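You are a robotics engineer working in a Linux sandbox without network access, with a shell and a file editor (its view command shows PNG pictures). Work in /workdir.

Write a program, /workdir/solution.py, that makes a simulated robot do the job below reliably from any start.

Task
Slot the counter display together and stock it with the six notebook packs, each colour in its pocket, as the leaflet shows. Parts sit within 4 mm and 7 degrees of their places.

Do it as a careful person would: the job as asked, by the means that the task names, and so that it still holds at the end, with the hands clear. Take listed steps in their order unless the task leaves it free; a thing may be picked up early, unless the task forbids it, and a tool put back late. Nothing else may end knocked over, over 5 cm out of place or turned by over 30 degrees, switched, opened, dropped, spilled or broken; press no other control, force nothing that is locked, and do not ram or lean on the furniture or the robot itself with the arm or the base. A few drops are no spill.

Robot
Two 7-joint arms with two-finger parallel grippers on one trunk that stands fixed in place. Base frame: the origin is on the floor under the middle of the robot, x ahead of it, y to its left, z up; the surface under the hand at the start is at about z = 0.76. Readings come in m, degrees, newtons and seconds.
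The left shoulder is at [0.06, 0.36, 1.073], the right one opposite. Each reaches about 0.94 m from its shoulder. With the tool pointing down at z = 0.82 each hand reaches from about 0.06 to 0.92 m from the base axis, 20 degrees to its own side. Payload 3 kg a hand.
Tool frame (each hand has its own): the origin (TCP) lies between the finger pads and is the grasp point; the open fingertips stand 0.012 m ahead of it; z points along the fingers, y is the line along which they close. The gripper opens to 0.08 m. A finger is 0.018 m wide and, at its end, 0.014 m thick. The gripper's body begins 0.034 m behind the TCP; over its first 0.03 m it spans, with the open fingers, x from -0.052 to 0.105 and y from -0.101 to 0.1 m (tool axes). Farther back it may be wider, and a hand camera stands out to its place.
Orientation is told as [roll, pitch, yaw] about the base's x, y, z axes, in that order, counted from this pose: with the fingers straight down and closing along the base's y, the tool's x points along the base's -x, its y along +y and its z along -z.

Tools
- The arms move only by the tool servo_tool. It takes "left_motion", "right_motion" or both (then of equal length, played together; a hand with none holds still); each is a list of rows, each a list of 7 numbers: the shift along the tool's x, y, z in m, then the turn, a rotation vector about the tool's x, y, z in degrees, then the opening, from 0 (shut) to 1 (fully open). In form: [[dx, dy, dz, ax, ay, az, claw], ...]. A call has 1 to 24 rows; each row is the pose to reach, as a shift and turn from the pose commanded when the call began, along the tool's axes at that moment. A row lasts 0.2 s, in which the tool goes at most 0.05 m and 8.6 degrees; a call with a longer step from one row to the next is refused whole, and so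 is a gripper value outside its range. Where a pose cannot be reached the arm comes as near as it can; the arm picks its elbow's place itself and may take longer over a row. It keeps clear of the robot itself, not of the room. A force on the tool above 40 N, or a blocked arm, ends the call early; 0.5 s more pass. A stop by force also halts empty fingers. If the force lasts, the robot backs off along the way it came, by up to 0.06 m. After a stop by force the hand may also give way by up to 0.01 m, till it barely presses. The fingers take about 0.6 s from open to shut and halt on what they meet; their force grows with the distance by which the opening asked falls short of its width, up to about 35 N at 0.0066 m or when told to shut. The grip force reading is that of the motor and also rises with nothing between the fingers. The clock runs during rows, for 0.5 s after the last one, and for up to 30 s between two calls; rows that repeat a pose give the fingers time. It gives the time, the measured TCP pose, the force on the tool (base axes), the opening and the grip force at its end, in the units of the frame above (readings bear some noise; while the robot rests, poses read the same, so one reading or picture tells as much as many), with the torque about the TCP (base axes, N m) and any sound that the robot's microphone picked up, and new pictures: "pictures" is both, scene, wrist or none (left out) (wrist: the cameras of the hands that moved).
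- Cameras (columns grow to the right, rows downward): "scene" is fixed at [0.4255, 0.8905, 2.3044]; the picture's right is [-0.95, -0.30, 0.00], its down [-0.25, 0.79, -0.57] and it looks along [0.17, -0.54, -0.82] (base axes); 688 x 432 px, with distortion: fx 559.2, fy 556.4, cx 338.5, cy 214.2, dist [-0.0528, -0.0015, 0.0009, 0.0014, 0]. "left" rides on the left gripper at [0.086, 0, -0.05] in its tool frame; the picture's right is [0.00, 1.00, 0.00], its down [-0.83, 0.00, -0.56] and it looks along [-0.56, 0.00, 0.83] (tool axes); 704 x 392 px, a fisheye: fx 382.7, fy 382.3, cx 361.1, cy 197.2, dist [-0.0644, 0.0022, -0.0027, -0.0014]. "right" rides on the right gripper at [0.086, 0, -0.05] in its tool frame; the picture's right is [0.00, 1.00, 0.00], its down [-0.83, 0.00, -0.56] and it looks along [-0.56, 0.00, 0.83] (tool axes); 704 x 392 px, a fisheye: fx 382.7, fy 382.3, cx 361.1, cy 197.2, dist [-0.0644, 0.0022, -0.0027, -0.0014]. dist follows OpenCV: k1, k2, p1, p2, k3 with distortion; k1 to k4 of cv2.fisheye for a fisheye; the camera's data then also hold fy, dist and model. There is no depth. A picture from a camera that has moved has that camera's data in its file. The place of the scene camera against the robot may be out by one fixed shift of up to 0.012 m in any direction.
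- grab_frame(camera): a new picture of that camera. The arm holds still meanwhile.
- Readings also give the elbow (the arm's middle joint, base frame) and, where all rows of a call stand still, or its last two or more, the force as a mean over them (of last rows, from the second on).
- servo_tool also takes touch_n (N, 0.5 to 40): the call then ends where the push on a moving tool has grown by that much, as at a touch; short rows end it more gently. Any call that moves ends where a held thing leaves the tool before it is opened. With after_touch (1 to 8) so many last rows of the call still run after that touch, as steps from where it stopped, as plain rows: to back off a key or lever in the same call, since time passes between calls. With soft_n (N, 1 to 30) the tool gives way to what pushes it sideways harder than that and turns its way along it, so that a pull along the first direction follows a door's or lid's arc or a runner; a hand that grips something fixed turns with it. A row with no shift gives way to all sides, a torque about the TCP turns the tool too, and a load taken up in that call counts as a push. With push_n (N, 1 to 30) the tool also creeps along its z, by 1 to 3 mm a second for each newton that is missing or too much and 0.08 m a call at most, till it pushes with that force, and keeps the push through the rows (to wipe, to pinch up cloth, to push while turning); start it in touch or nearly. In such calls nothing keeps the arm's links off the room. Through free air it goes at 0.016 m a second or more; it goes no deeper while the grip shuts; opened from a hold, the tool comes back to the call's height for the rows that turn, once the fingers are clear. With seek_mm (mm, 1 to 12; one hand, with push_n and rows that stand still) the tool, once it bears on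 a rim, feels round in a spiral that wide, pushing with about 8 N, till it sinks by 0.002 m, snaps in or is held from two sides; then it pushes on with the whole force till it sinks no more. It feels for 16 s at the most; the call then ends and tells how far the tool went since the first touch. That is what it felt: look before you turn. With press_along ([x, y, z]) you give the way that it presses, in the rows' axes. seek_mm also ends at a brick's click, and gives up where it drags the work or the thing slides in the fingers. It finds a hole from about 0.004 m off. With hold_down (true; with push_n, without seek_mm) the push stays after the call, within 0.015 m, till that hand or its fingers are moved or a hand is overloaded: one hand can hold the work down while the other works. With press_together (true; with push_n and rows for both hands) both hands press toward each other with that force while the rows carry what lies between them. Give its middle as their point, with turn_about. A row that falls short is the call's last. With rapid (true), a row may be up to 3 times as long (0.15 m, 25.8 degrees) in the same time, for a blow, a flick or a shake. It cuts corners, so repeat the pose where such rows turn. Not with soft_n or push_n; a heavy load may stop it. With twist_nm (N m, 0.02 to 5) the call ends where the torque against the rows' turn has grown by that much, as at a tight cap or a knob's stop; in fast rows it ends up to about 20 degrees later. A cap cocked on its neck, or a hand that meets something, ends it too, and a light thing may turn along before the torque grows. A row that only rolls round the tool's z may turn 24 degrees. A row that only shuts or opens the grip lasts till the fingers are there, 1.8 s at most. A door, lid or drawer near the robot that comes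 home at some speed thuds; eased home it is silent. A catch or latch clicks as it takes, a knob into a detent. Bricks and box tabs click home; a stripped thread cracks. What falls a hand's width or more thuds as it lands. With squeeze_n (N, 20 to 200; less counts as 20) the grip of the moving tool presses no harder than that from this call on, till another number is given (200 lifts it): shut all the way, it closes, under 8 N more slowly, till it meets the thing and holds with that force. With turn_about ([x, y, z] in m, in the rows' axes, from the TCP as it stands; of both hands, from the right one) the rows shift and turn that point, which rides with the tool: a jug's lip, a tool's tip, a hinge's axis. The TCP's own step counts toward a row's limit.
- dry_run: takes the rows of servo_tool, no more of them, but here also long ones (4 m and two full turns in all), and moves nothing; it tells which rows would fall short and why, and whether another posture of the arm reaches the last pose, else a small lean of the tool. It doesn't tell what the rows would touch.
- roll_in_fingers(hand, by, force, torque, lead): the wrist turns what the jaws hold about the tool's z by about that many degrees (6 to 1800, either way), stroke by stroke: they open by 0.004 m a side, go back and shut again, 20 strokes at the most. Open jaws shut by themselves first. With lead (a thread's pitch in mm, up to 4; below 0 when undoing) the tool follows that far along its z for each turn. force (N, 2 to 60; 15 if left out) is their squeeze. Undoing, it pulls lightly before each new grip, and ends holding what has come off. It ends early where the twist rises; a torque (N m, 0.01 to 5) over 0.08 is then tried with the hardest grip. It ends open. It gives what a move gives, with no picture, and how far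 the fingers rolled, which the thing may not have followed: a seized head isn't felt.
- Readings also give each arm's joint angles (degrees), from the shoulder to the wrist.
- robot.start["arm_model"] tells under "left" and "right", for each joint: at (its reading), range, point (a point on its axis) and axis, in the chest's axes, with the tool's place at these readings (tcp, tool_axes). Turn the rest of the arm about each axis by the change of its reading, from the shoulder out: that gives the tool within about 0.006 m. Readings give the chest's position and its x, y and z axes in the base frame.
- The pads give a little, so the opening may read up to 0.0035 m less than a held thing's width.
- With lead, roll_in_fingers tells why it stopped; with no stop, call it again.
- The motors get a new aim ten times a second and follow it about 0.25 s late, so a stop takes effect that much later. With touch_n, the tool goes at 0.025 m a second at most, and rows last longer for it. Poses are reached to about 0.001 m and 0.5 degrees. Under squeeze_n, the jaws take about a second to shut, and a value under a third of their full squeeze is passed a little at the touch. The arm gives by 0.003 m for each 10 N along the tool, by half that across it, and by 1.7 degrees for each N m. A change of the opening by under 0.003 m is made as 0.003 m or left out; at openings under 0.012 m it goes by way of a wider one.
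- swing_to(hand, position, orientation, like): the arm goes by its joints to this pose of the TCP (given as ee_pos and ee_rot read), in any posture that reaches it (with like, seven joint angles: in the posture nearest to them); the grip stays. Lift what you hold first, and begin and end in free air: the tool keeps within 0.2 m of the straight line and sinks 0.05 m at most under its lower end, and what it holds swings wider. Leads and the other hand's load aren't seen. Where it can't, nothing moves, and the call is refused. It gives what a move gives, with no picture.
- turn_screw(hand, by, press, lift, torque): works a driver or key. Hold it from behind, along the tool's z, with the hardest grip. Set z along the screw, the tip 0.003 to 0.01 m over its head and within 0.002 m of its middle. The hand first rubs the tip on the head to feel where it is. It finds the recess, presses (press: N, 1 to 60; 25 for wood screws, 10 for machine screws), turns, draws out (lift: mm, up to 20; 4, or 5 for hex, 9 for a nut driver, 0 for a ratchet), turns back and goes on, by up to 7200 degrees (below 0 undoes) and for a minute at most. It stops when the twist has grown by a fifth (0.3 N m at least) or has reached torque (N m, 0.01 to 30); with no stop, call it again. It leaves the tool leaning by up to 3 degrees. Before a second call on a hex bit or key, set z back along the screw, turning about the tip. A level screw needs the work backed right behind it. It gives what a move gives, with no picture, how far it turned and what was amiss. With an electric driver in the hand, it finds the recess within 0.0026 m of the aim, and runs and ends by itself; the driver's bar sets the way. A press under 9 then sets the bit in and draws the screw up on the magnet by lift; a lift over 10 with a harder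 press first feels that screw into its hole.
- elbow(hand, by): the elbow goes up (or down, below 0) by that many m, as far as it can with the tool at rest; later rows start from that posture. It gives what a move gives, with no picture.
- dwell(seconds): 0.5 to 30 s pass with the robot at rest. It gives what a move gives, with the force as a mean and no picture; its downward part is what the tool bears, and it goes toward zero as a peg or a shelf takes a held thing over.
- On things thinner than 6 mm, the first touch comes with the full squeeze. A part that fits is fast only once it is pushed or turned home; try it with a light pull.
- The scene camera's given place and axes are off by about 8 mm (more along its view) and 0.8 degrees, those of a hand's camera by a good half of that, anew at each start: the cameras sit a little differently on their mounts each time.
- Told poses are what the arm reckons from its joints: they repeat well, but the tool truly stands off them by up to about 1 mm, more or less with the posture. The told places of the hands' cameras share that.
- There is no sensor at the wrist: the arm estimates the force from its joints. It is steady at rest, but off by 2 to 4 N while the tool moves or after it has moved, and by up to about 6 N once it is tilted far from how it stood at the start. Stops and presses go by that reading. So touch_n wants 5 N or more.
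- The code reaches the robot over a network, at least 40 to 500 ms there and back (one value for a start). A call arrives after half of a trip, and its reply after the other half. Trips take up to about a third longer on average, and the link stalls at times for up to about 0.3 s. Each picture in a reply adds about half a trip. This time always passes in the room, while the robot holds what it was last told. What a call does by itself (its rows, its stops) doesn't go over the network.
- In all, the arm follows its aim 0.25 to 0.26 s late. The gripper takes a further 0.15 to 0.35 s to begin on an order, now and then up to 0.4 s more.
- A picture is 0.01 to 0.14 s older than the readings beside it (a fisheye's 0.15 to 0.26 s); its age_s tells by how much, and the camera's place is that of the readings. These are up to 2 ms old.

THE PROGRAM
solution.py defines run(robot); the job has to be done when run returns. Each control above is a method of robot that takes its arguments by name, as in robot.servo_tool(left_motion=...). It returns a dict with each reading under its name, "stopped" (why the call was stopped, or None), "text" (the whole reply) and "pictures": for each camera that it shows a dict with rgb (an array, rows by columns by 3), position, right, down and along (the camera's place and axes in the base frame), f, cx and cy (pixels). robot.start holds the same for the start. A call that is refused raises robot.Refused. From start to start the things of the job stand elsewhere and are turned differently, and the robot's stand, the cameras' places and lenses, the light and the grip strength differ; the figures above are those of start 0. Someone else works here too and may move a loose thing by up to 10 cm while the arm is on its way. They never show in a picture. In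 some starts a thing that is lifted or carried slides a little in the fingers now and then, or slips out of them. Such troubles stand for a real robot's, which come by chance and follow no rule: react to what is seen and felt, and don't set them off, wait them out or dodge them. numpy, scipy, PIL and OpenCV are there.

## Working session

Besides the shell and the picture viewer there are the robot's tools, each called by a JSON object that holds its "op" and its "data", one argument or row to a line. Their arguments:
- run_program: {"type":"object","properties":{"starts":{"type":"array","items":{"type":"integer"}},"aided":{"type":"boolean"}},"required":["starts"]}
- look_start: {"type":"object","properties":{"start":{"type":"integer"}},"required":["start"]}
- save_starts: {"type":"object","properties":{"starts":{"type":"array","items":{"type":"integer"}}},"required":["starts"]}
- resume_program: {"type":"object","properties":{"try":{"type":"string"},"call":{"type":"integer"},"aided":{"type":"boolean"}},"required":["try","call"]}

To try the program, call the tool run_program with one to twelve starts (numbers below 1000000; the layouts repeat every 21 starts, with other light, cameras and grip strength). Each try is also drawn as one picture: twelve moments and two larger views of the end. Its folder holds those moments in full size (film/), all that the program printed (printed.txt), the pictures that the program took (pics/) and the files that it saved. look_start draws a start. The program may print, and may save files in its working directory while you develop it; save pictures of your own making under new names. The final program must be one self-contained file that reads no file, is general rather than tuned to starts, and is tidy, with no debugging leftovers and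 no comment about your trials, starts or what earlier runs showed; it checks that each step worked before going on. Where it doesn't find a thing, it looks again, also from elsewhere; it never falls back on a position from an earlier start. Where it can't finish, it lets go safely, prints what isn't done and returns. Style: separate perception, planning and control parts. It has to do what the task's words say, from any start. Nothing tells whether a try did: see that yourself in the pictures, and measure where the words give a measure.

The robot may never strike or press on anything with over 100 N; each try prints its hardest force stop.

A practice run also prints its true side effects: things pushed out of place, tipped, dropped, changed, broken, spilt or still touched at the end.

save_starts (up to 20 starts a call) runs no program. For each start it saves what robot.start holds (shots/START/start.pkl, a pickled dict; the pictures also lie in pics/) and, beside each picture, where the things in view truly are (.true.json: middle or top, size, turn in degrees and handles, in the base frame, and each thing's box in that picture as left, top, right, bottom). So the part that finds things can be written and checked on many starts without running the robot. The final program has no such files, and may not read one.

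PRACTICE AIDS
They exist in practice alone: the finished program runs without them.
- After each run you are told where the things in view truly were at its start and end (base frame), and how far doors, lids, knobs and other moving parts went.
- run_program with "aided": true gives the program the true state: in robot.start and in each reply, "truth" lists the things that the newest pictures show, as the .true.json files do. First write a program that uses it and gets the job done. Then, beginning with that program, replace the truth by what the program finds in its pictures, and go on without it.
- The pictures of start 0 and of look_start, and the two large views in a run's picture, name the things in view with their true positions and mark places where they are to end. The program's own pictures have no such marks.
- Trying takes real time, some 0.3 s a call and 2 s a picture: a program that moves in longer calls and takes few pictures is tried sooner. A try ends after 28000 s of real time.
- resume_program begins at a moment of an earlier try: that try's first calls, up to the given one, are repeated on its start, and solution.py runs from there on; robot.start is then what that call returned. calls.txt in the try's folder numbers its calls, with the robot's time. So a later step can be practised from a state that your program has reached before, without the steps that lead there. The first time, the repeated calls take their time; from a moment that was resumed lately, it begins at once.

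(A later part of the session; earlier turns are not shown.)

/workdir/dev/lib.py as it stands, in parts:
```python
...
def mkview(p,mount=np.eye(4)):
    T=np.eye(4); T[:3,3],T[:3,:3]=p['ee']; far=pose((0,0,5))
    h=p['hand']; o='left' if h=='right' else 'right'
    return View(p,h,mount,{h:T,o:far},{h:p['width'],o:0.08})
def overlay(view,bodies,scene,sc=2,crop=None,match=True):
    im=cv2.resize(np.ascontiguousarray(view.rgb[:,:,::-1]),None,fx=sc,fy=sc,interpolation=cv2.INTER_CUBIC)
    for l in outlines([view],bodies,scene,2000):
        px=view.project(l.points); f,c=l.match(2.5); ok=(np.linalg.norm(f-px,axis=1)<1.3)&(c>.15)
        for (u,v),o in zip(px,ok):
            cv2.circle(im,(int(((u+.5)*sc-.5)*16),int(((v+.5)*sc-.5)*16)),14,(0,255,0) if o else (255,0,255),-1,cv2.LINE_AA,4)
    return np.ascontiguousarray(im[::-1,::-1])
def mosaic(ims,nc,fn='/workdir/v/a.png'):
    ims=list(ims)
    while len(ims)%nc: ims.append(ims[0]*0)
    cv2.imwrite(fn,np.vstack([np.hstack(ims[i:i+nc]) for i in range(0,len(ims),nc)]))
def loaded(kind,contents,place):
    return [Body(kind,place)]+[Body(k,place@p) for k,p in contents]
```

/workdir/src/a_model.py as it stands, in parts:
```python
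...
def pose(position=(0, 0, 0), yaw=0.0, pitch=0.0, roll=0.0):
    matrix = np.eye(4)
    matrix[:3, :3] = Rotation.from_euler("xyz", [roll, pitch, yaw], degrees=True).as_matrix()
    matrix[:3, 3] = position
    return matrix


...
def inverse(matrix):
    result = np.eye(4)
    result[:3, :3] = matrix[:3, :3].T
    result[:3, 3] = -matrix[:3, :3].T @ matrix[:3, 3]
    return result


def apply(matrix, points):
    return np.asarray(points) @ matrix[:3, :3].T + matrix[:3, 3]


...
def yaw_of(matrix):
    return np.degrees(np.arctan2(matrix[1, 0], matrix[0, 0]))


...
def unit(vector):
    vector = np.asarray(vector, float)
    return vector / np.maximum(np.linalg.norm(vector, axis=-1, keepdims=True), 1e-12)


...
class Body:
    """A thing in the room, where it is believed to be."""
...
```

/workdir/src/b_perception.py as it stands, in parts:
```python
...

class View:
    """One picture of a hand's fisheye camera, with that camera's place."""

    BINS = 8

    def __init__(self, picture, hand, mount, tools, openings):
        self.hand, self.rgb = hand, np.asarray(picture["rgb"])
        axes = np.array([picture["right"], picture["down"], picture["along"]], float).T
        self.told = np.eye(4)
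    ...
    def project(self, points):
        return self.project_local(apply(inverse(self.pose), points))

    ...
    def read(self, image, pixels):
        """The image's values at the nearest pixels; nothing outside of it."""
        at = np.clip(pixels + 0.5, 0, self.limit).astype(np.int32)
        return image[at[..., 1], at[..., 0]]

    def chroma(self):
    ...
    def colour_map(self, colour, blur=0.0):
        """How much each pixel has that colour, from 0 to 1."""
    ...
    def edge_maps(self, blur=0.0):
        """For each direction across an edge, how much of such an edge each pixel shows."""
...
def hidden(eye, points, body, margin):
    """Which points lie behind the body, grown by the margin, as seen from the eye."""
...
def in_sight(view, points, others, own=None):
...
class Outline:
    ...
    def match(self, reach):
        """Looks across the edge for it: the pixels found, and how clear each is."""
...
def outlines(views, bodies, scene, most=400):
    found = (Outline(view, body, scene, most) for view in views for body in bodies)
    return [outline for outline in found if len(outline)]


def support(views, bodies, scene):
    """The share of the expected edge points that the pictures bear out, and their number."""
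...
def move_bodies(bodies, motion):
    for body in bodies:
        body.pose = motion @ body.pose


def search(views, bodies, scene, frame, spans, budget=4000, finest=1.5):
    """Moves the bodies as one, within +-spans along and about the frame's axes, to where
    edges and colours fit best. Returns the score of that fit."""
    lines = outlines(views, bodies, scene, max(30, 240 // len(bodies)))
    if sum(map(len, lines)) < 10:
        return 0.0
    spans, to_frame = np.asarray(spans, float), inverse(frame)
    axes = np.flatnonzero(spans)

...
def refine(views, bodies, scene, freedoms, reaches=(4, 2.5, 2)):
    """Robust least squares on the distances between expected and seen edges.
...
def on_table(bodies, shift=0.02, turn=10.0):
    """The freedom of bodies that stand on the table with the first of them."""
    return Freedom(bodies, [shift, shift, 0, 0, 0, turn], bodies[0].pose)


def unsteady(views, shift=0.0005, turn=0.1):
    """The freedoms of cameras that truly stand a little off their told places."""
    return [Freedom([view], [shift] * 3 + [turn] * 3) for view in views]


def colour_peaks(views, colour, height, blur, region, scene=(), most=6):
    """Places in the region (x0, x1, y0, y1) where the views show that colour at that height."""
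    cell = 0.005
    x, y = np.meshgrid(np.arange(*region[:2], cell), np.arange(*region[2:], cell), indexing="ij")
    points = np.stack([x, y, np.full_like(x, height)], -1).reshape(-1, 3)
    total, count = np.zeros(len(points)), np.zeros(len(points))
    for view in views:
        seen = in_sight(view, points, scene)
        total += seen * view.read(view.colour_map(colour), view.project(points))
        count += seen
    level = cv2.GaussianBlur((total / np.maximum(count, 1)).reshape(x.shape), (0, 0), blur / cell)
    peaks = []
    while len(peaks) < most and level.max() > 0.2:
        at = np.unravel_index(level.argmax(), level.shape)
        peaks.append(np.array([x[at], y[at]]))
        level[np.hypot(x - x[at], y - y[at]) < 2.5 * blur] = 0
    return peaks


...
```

View /workdir/v/a.png

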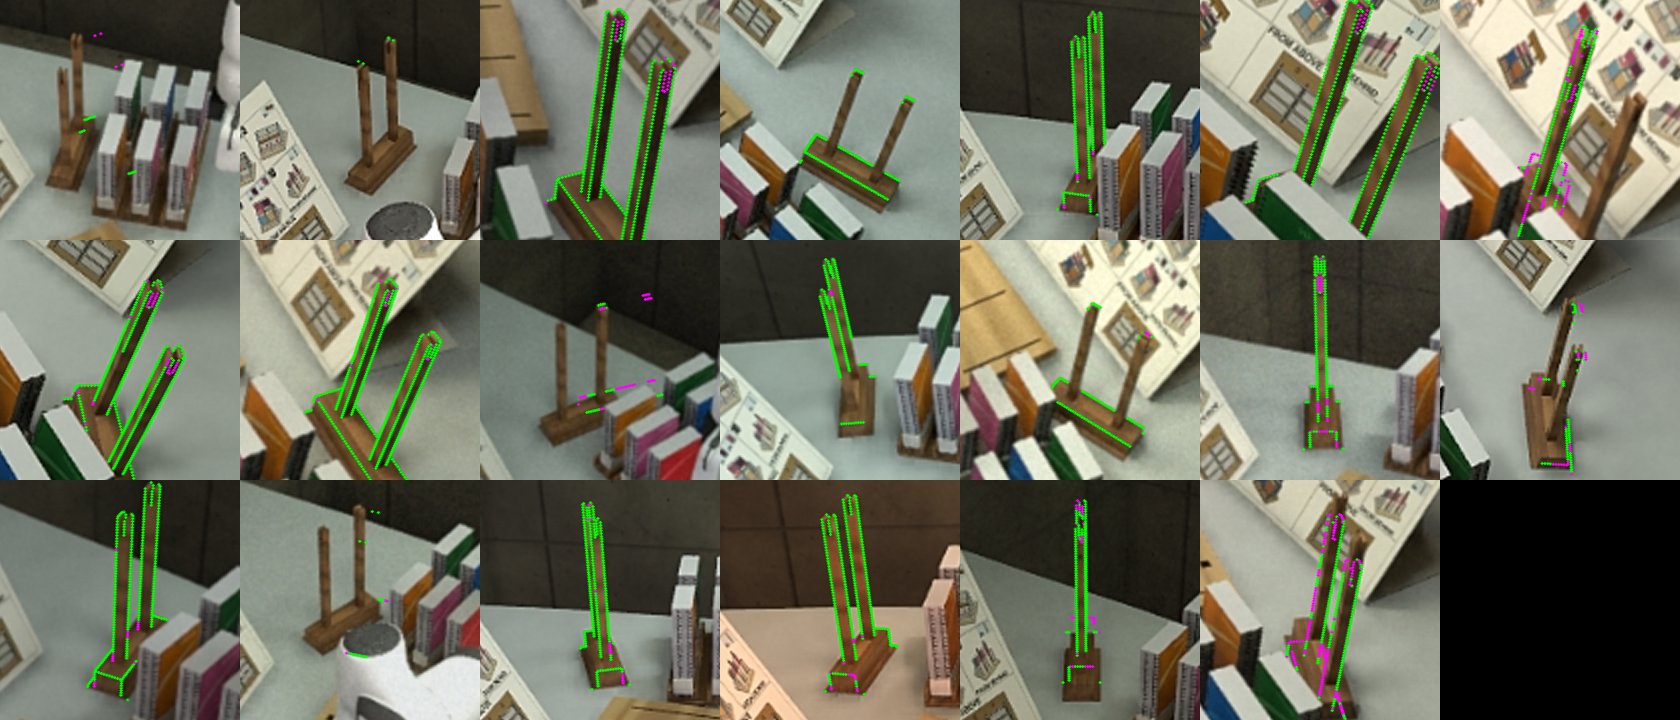

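```bash
cd /workdir; python - <<'EOF'
import pickle,numpy as np
np.set_printoptions(precision=4,suppress=True,linewidth=200)
for s in range(0,20,2):
    st=pickle.load(open(f'shots/{s}/start.pkl','rb'))
    print(s,st['chest position'],np.array(st['chest axes'])[0],st['left_ee_pos'],st['right_ee_pos'],st['left_ee_rot'])
print(list(st.keys()))
for h in ('left','right'):
    m=st['arm_model'][h]
    for k,v in m.items():
        if k=='joints':
            for j in v: print(j)
        else: print(k,v)
EOF
cat runs/005_start0/calls.txt | head -12; tail -5 runs/005_start0/printed.txt
```

```text
0 [-0.0002, -0.0, 1.073] [ 1.     -0.0002  0.    ] [0.5962, 0.277, 1.0936] [0.5808, -0.2245, 1.0577] [0.0, 0.0, 0.0]
2 [0.0001, -0.0001, 1.0731] [ 1.     -0.0002  0.    ] [0.636, 0.1986, 1.1058] [0.5807, -0.3118, 1.0894] [0.0, 0.1, 0.0]
4 [0.0001, 0.0003, 1.0729] [ 1.     -0.0002  0.    ] [0.4678, 0.3116, 1.03] [0.5674, -0.1838, 1.0765] [0.0, 0.0, 0.0]
6 [0.0001, 0.0001, 1.0732] [ 1.     -0.0002  0.    ] [0.5078, 0.1532, 1.0779] [0.3382, -0.6746, 1.0775] [0.0, 0.0, 0.0]
8 [-0.0001, 0.0, 1.0731] [1. 0. 0.] [0.5789, 0.1998, 1.019] [0.362, -0.6523, 1.0346] [0.0, 0.0, 0.0]
10 [-0.0002, -0.0002, 1.0728] [ 1.     -0.0002  0.    ] [0.5329, 0.3035, 1.0392] [0.551, -0.126, 1.0518] [0.0, 0.0, 0.0]
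12 [0.0002, -0.0001, 1.0729] [1. 0. 0.] [0.4819, 0.2578, 1.0668] [0.6138, -0.2013, 1.0101] [0.1, 0.0, 0.0]
14 [0.0002, -0.0001, 1.073] [ 1.     -0.0002  0.    ] [0.5183, 0.8252, 1.0226] [0.5888, -0.176, 1.0147] [0.0, 0.0, 0.0]
16 [0.0, 0.0, 1.073] [ 1.     -0.0002  0.    ] [0.5674, 0.1346, 1.0974] [0.583, -0.3195, 1.0126] [0.0, 0.0, 0.0]
18 [0.0001, -0.0, 1.073] [ 1.     -0.0002  0.    ] [0.3342, 0.6781, 1.026] [0.5248, -0.1681, 1.084] [0.0, 0.0, 0.0]
['stopped', 'text', 'time_s', 'left_ee_pos', 'left_ee_rot', 'left_contact_force', 'left_wrist_torque', 'left_gripper_width', 'left_gripper_force', 'left_joint angles', 'left_elbow', 'right_ee_pos', 'right_ee_rot', 'right_contact_force', 'right_wrist_torque', 'right_gripper_width', 'right_gripper_force', 'right_joint angles', 'right_elbow', 'chest position', 'chest axes', 'pictures', 'arm_model']
at [-49.67, -18.88, 0.42, 145.97, 0.15, 52.89, -49.38]
range [[-164.0, 164.0], [-99.0, 99.0], [-164.0, 164.0], [6.0, 174.0], [-164.0, 164.0], [-33.0, 179.0], [-209.0, 119.0]]
point [[0.06, 0.36, 0.0], [0.06, 0.36, 0.0], [-0.0062, 0.2821, 0.299], [0.0448, 0.3412, 0.3257], [0.2768, 0.6113, 0.1599], [0.2768, 0.6113, 0.1599], [0.3341, 0.6781, 0.053]]
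axis [[0.0, 0.0, -1.0], [-0.7623, 0.6472, 0.0], [0.2094, 0.2467, -0.9462], [-0.7579, 0.6524, 0.0023], [-0.5194, -0.6055, 0.603], [-0.7589, 0.6512, 0.0003], [0.0, -0.0005, 1.0]]
slides [False, False, False, False, False, False, False]
tcp [0.3341, 0.6782, -0.047]
tool_axes [[-1.0, 0.0003, 0.0], [0.0003, 1.0, 0.0005], [0.0, 0.0005, -1.0]]
at [16.63, -8.19, 5.59, 126.0, 0.89, 62.15, 21.76]
range [[-164.0, 164.0], [-99.0, 99.0], [-164.0, 164.0], [6.0, 174.0], [-164.0, 164.0], [-33.0, 179.0], [-209.0, 119.0]]
point [[0.06, -0.36, 0.0], [0.06, -0.36, 0.0], [0.0169, -0.3729, 0.3128], [0.0924, -0.3419, 0.3245], [0.4431, -0.2007, 0.218], [0.4431, -0.2007, 0.218], [0.5249, -0.1681, 0.111]]
axis [[0.0, 0.0, 1.0], [-0.2861, 0.9582, 0.0], [-0.1365, -0.0408, 0.9898], [-0.3772, 0.926, -0.0139], [0.8213, 0.3275, -0.4671], [-0.3705, 0.9288, -0.0002], [0.0, -0.0002, -1.0]]
slides [False, False, False, False, False, False, False]
tcp [0.5249, -0.1681, 0.011]
tool_axes [[-1.0, 0.0003, 0.0], [0.0003, 1.0, -0.0002], [0.0, -0.0002, -1.0]]
1 2.2 s servo_tool
2 4.2 s servo_tool
3 4.4 s grab_frame
4 6.7 s servo_tool
5 6.9 s grab_frame
6 9.2 s servo_tool
7 9.5 s grab_frame
8 11.6 s servo_tool
9 11.8 s grab_frame
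10 14.1 s servo_tool
11 14.3 s grab_frame
12 17.6 s servo_tool
```

```bash
cd /workdir; python - <<'EOF'
s=open('src/b_perception.py').read()
i=s.index('def colour_peaks(')
s=s[:i]+'''def colour_peaks(views, colour, heights, blur, scene, most):
    """Places on the table over which the views show that colour at those heights."""
    cell = 0.005
    x, y = np.meshgrid(np.arange(*WORK_AREA[0], cell), np.arange(*WORK_AREA[1], cell), indexing="ij")
    total, count = np.zeros(x.size), np.zeros(x.size)
    for view, height in itertools.product(views, heights):
        points = np.stack([x.ravel(), y.ravel(), np.full(x.size, TABLE_Z + height)], -1)
        seen = in_sight(view, points, [])
        shown = seen * view.read(view.colour_map(colour), view.project(points))
        lit = np.flatnonzero(shown > 0.1)
        beyond = view.pose[:3, 3] + 1.5 * unit(points[lit] - view.pose[:3, 3])
        for body in scene:
            explained = lit[hidden(view.pose[:3, 3], beyond, body, 0.004)]
            seen[explained], shown[explained] = False, 0
        total, count = total + shown, count + seen
    level = total / np.maximum(count, 0.5 + len(heights) / 2)
    level = cv2.GaussianBlur(level.reshape(x.shape), (0, 0), blur / cell)
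    peaks = []
    while len(peaks) < most and level.max() > 0.12:
        at = np.unravel_index(level.argmax(), level.shape)
        peaks.append(np.array([x[at], y[at], TABLE_Z]))
        level[np.hypot(x - x[at], y - y[at]) < 0.02 + 2 * blur] = 0
    return peaks


def hunt(views, bodies, scene, starts, shift, turn):
    """Tries the first body, with the others on it, near each start pose and leaves it at the best."""
    def search_from(start, spans, **options):
        place_bodies(bodies, start)
        return search(views, bodies, [*scene, *bodies], start, spans, **options), bodies[0].pose

    found = [search_from(start, [shift, shift, 0, 0, 0, turn], budget=600, finest=5.0) for start in starts]
    found.sort(key=lambda result: -result[0])
    found = [search_from(start, [0.01, 0.01, 0, 0, 0, 5], budget=600) for _, start in found[:5]]
    if not found:
        return 0.0
    score, best = max(found, key=lambda result: result[0])
    place_bodies(bodies, best)
    refine(views, bodies, [*scene, *bodies], [on_table(bodies), *unsteady(views, 0.001, 0.2)])
    return score


def find(views, bodies, scene, near=None):
    """Looks for a thing that stands on the table, with what it holds, by its colour and then by
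    its edges; with near, only that far from where it was. Tells how well it fits."""
    colour, heights, blur, offset, yaws, shift = CLUES[bodies[0].kind]
    peaks = colour_peaks(views, colour, heights, blur, scene, 3)
    if near:
        peaks = [p for p in peaks if np.linalg.norm(p - bodies[0].pose[:3, 3]) < near]
    starts = [pose(peak, yaw) @ pose(-np.array([*offset, 0])) for peak in peaks for yaw in yaws]
    return hunt(views, bodies, scene, starts, shift, 15)


def pack_colours(views, packs, scene):
    """The colour of each pack's front cover; each colour is given once."""
    names = [name for row in POCKETS for name in row]
    cover = np.array([[x, -0.0152, z] for x in np.linspace(-0.03, 0.035, 9) for z in np.linspace(0.05, 0.138, 12)])
    misfit = np.ones((len(packs), len(names)))
    for row, pack in enumerate(packs):
        points, tints = apply(pack.pose, cover), []
        for view in views:
            pixels = view.project(points[in_sight(view, points, scene, pack)])
            tints.extend(np.transpose([view.read(channel, pixels) for channel in view.chroma()[:2]]))
        if tints:
            misfit[row] = np.linalg.norm(np.median(tints, 0) - [COLOURS[name] for name in names], axis=1)
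    rows, columns = linear_sum_assignment(misfit ** 2)
    return [names[column] for column in columns], misfit[rows, columns].max()
'''
s=s.replace('''def search(views''','''def place_bodies(bodies, place):
    """Puts the first body at the place, and takes the others along."""
    move_bodies(bodies, place @ inverse(bodies[0].pose))


def search(views''')
s=s.replace('''class View:''','''WORK_AREA = ((0.33, 1.08), (-0.68, 0.68))

# How a thing on the table is first spotted: a colour, the heights at which it shows, its blur,
# where on the thing it is, the thing's possible turns, and how far off the spot may be.
ANY_TURN, HALF_TURN, FACING = range(0, 360, 30), range(0, 180, 30), range(-150, -29, 30)
CLUES = {
    "plinth": ("wood", [0.026], 0.045, (0, 0), ANY_TURN, 0.045),
    "board rack": ("navy", [0.09, 0.12], 0.025, (0, 0.06), FACING, 0.06),
    "pack rack": ("cover", [0.1, 0.13], 0.05, (0, 0), FACING, 0.07),
    "post stand": ("wood", [0.15, 0.18, 0.21, 0.24], 0.004, (0.04, 0), ANY_TURN, 0.025),
    "low riser": ("wood", [0.025], 0.012, (0, 0), HALF_TURN, 0.03),
    "tall riser": ("wood", [0.045], 0.012, (0, 0), HALF_TURN, 0.03),
}


class View:''')
open('src/b_perception.py','w').write(s)
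EOF
cd dev; cat > t3.py <<'EOF'
from lib import *
LAY=pickle.load(open('layouts.pkl','rb'))
f=lambda M:'(%.4f %7.4f %6.1f)'%(M[0,3],M[1,3],yaw_of(M))
ims=[]
for s in map(int,sys.argv[1:]):
    d=pickle.load(open(f'/workdir/runs/005_start{s}/shots.pkl','rb'))
    V=[mkview(d[n]) for n in ('A','A_l','B','B_l','C')]; scene=[]
    for kind,cont in (('plinth',[]),('board rack',BOARD_RACK),('pack rack',PACK_RACK),('post stand',POST_STAND)):
        t=time.time(); g=loaded(kind,cont,np.eye(4)); sc=find(V,g,scene); scene+=g
        print(s,kind,f(g[0].pose),f(LAY[s][kind]),'%.2f'%sc,np.round(support(V,g,scene),2),'%.1fs'%(time.time()-t))
        if kind=='pack rack': print(pack_colours(V,g[1:],scene))
    t=time.time()
    for p in colour_peaks(V,'wood',[.025],.012,scene,6):
        r=[]
        for kind in ('low riser','tall riser'):
            b=Body(kind,np.eye(4)); sc=hunt(V,[b],scene,[pose(p,y) for y in HALF_TURN],.03,15); r.append((sc,b))
        sc,b=max(r,key=lambda x:x[0]); tr=min(LAY[s]['risers'],key=lambda x:np.linalg.norm(x[1][:3,3]-b.pose[:3,3]))
        print('   ',b.kind,f(b.pose),tr[0],f(tr[1]),np.round([x[0] for x in r],2),np.round(support(V,[b],scene),2))
        if sc>.7: scene.append(b)
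    print(time.time()-t)
    ims+=[overlay(v,scene,scene,1) for v in V[1::3]]
mosaic(ims,2)
EOF
python t3.py 0 1 4 9 12 17
```

```text
0 plinth (0.7457 -0.0627  135.9) (0.7470 -0.0620  136.0) 0.95 [   0.92 1805.  ] 3.4s
0 board rack (0.7578  0.2648  -90.0) (0.7600  0.2650  -90.0) 0.76 [   0.87 4390.  ] 3.7s
0 pack rack (0.7509 -0.3743  -84.5) (0.7500 -0.3730  -85.0) 0.71 [   0.91 3638.  ] 3.3s
(['red', 'purple', 'pink', 'blue', 'orange', 'green'], np.float64(0.11092957971016097))
0 post stand (0.8954 -0.3559  -87.1) (0.8382 -0.3765  -45.9) 1.08 [   0.92 1030.  ] 2.4s
    tall riser (0.5078 -0.3137   26.4) tall riser (0.5060 -0.3120 -153.0) [0.84 1.19] [  1. 296.]
    low riser (0.5444  0.2664  112.1) low riser (0.5420  0.2640  112.0) [1.05 0.64] [  0.83 340.  ]
    tall riser (0.4356 -0.1070   18.5) tall riser (0.4350 -0.1070 -162.0) [0.99 1.29] [  0.99 276.  ]
    tall riser (0.4362 -0.1073   18.7) tall riser (0.4350 -0.1070 -162.0) [1.31 1.37] [0. 0.]
    tall riser (0.5077 -0.3152   26.8) tall riser (0.5060 -0.3120 -153.0) [1.   1.12] [ 1. 56.]
    low riser (0.4827  0.0769   63.6) low riser (0.4810  0.0750   63.0) [1.26 0.7 ] [  0.96 198.  ]
2.5661723613739014
1 plinth (0.7708 -0.0792  -87.6) (0.7700 -0.0820  -88.0) 0.93 [   0.97 1961.  ] 2.9s
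1 board rack (0.7614  0.2476  -97.7) (0.7650  0.2440  -97.8) 0.78 [   0.87 4592.  ] 3.6s
1 pack rack (0.7376 -0.3703  -83.5) (0.7380 -0.3710  -84.0) 0.70 [   0.91 3599.  ] 3.2s
(['red', 'purple', 'pink', 'blue', 'orange', 'green'], np.float64(0.11769382856662845))
1 post stand (0.9699 -0.3661  -99.1) (0.9808 -0.3947 -104.9) 1.07 [   0.91 1256.  ] 2.2s
    tall riser (0.5672 -0.5107    5.5) tall riser (0.5660 -0.5090    5.0) [0.81 1.22] [  0.99 273.  ]
    low riser (0.5714 -0.5150    9.9) tall riser (0.5660 -0.5090    5.0) [1.17 1.15] [ 0.74 27.  ]
    tall riser (0.4794 -0.3373  101.4) tall riser (0.4790 -0.3360  -79.0) [0.92 1.21] [  0.98 255.  ]
    low riser (0.5933 -0.1286   63.1) low riser (0.5940 -0.1300 -117.0) [1.15 0.6 ] [  0.97 431.  ]
    low riser (0.5940 -0.1291   63.1) low riser (0.5940 -0.1300 -117.0) [1.13 0.45] [ 1. 25.]
    low riser (0.4892 -0.3545  103.4) tall riser (0.4790 -0.3360  -79.0) [1.36 1.08] [ 0.64 22.  ]
2.612846612930298
4 plinth (0.7552  0.0466  -89.6) (0.7510  0.0490  -89.0) 0.83 [   0.91 1897.  ] 3.1s
4 board rack (0.7667  0.3305  -88.5) (0.7630  0.3310  -88.4) 0.79 [   0.9 3943. ] 3.6s
4 pack rack (0.7337 -0.2677  -94.6) (0.7315 -0.2650  -95.0) 0.71 [   0.93 4005.  ] 3.3s
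(['red', 'purple', 'pink', 'blue', 'orange', 'green'], np.float64(0.08975884500838102))
4 post stand (0.8755 -0.3182  -89.2) (0.8722 -0.3139  -89.7) 1.09 [   0.89 1030.  ] 2.5s
    tall riser (0.5632 -0.1408  150.8) tall riser (0.5590 -0.1390  -29.0) [0.69 1.06] [  0.95 472.  ]
    tall riser (0.5632 -0.1403  150.7) tall riser (0.5590 -0.1390  -29.0) [0.71 0.91] [0. 0.]
    tall riser (0.3949 -0.1495  113.3) tall riser (0.3930 -0.1480  -66.0) [0.88 1.17] [  0.98 243.  ]
    low riser (0.4343  0.2253  149.2) low riser (0.4310  0.2260  -31.0) [1.13 0.62] [  1. 212.]
    low riser (0.5527  0.0443   80.6) low riser (0.5490  0.0450   81.0) [1.2  0.57] [  0.95 438.  ]
    tall riser (0.3281 -0.5162   -0.4) tall riser (0.3930 -0.1480  -66.0) [0.58 0.63] [ 0.57 82.  ]
2.6745991706848145
9 plinth (0.7696 -0.0494  -77.5) (0.7660 -0.0520  -78.0) 0.84 [   0.95 1962.  ] 3.0s
9 board rack (0.7638  0.2619  -90.2) (0.7640  0.2575  -90.6) 0.71 [   0.84 4423.  ] 3.7s
9 pack rack (0.7325 -0.4031 -108.6) (0.7300 -0.4040 -109.0) 0.68 [   0.85 3306.  ] 3.1s
(['red', 'purple', 'pink', 'blue', 'orange', 'green'], np.float64(0.15994461251484898))
9 post stand (0.9330 -0.3880   65.3) (0.8882 -0.4602 -127.2) 1.01 [   0.85 1138.  ] 2.3s
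    tall riser (0.4909 -0.3939   60.9) tall riser (0.4890 -0.3920 -120.0) [0.76 1.03] [  0.88 224.  ]
    tall riser (0.5338 -0.1131   76.7) tall riser (0.5330 -0.1130 -104.0) [0.72 1.01] [  0.92 449.  ]
    tall riser (0.5341 -0.1127   77.4) tall riser (0.5330 -0.1130 -104.0) [0.86 1.11] [0. 0.]
    low riser (0.4764  0.2600  167.8) low riser (0.4780  0.2580  167.0) [1.09 0.63] [  0.97 279.  ]
    low riser (0.4765  0.2603  167.0) low riser (0.4780  0.2580  167.0) [1.33 0.6 ] [0.67 3.  ]
    tall riser (0.4931 -0.3937   60.3) tall riser (0.4890 -0.3920 -120.0) [0.86 1.16] [  0.85 114.  ]
2.567822217941284
12 plinth (0.7868  0.0320 -100.4) (0.7880  0.0360 -100.0) 0.92 [   0.98 1955.  ] 3.0s
12 board rack (0.7651  0.3681  -86.4) (0.7665  0.3710  -86.3) 0.83 [   0.92 3675.  ] 3.3s
12 pack rack (0.7423 -0.3005  -91.3) (0.7425 -0.2960  -91.0) 0.74 [   0.93 3927.  ] 3.2s
(['red', 'purple', 'pink', 'blue', 'orange', 'green'], np.float64(0.07973519061643121))
12 post stand (0.9690 -0.2581  116.8) (0.9659 -0.2512  -63.6) 1.13 [   0.91 1076.  ] 2.3s
    tall riser (0.5805 -0.2915  172.3) tall riser (0.5770 -0.2830   -7.0) [0.85 0.95] [  0.86 435.  ]
    tall riser (0.5804 -0.2915   -8.1) tall riser (0.5770 -0.2830   -7.0) [0.85 0.92] [0. 0.]
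    tall riser (0.5475 -0.0911   99.0) tall riser (0.5480 -0.0840  -81.0) [0.82 1.05] [  0.95 403.  ]
    low riser (0.5562  0.0444  165.3) low riser (0.5570  0.0490  -14.0) [1.02 0.52] [  0.88 389.  ]
    tall riser (0.5479 -0.0901   97.8) tall riser (0.5480 -0.0840  -81.0) [0.99 1.24] [  0.99 120.  ]
    low riser (0.5480  0.1867   75.4) low riser (0.5470  0.1880   75.0) [1.17 0.59] [  0.99 368.  ]
3.292724370956421
17 plinth (0.7481  0.0545  -31.2) (0.7490  0.0580  -31.0) 0.82 [   0.96 1811.  ] 3.1s
17 board rack (0.7611  0.3600  -90.3) (0.7600  0.3650  -90.0) 0.77 [   0.9 3785. ] 3.4s
17 pack rack (0.7378 -0.2784  -92.5) (0.7390 -0.2725  -92.0) 0.73 [   0.91 3979.  ] 3.4s
(['red', 'purple', 'pink', 'blue', 'orange', 'green'], np.float64(0.08250483003778732))
17 post stand (0.9395 -0.2736   80.6) (0.9389 -0.2661  -99.0) 1.02 [   0.91 1179.  ] 2.3s
    tall riser (0.5515 -0.3323  146.1) tall riser (0.5530 -0.3280  -33.0) [0.85 1.15] [  0.93 339.  ]
    tall riser (0.4495 -0.2285   -7.3) tall riser (0.4510 -0.2250  173.0) [0.94 1.16] [  0.98 240.  ]
    low riser (0.5426  0.2848   -0.5) low riser (0.5410  0.2870   -1.0) [1.12 0.67] [  0.96 297.  ]
    low riser (0.5632 -0.3423  146.3) tall riser (0.5530 -0.3280  -33.0) [1.26 1.11] [ 0.51 82.  ]
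    low riser (0.4756 -0.1025  111.8) low riser (0.4760 -0.0990  -68.0) [1.19 0.65] [  0.97 238.  ]
    low riser (0.4756 -0.1021  111.9) low riser (0.4760 -0.0990  -68.0) [1.2  0.54] [0. 0.]
2.815596103668213
```

```bash
cd /workdir/dev; cat > t4.py <<'EOF'
from lib import *
def sup2(views,bodies,scene):
    out=[]
    for line in outlines(views,bodies,scene):
        found,clear=line.match(2.5); px=line.view.project(line.points)
        miss=np.linalg.norm(found-px,axis=1)
        bins=np.rint(np.arctan2(line.normals[:,1],line.normals[:,0])/np.pi*8).astype(int)%8
        at=np.clip(found+.5,0,line.view.limit).astype(int)
        e=line.view.edge_maps()[bins,at[:,1],at[:,0]]
        out.append(np.c_[(miss<1.3)&(clear>.15),(miss<1.3)&(e>.2),(miss<1.3)&(e>.3),(miss<1.3)&(e>.4),(miss<1)&(e>.3)])
    return np.concatenate(out).mean(0).round(2) if out else 0
for s in (9,12,17):
    d=pickle.load(open(f'/workdir/runs/005_start{s}/shots.pkl','rb'))
    V=[mkview(d[n]) for n in ('A','A_l','B','B_l','C')]; scene=[]; G=[]
    for kind,cont in (('plinth',[]),('board rack',BOARD_RACK),('pack rack',PACK_RACK),('post stand',POST_STAND)):
        g=loaded(kind,cont,np.eye(4)); sc=find(V,g,scene); scene+=g; G.append(g)
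    refine(V,scene,scene,[on_table(g) for g in G]+unsteady(V,.002,.3))
    for g in G:
        P=g[0].pose; r=[sup2(V,g,scene)]
        for dx,dy in ((.015,.015),(-.02,.04),(0.04,0)):
            place_bodies(g,P@pose((dx,dy,0))); refine(V,g,scene,[on_table(g,.002,1)]); r.append(sup2(V,g,scene))
        place_bodies(g,P); print(s,g[0].kind,*r)
EOF
python t4.py
```

```text
9 plinth [0.32 0.31 0.25 0.2  0.2 ] 0 0 0
9 board rack [0.84 0.72 0.71 0.68 0.65] [0.35 0.2  0.18 0.16 0.14] [0.41 0.27 0.25 0.22 0.21] [0.44 0.32 0.3  0.28 0.26]
9 pack rack [0.87 0.76 0.76 0.76 0.66] [0.43 0.23 0.21 0.2  0.17] [0.32 0.16 0.13 0.11 0.1 ] [0.52 0.31 0.29 0.28 0.24]
9 post stand [0.85 0.76 0.75 0.74 0.73] [0.31 0.15 0.15 0.15 0.  ] 0 0
12 plinth 0 0 0 0
12 board rack 0 0 0 0
12 pack rack 0 0 0 0
12 post stand 0 0 0 0
17 plinth [0.99 0.97 0.97 0.96 0.9 ] [0.1  0.03 0.01 0.   0.  ] 0 0
17 board rack [0.9  0.78 0.76 0.75 0.73] [0.38 0.24 0.21 0.18 0.17] [0.4  0.25 0.23 0.21 0.19] [0.44 0.33 0.31 0.29 0.29]
17 pack rack [0.91 0.81 0.81 0.8  0.75] [0.4  0.26 0.23 0.22 0.19] [0.31 0.18 0.16 0.14 0.13] [0.48 0.29 0.28 0.27 0.25]
17 post stand [0.74 0.62 0.61 0.56 0.43] 0 0 0solution:52: RuntimeWarning: overflow encountered in matmul
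solution:546: RuntimeWarning: invalid value encountered in matmul
solution:541: RuntimeWarning: overflow encountered in matmul
solution:541: RuntimeWarning: invalid value encountered in matmul
```

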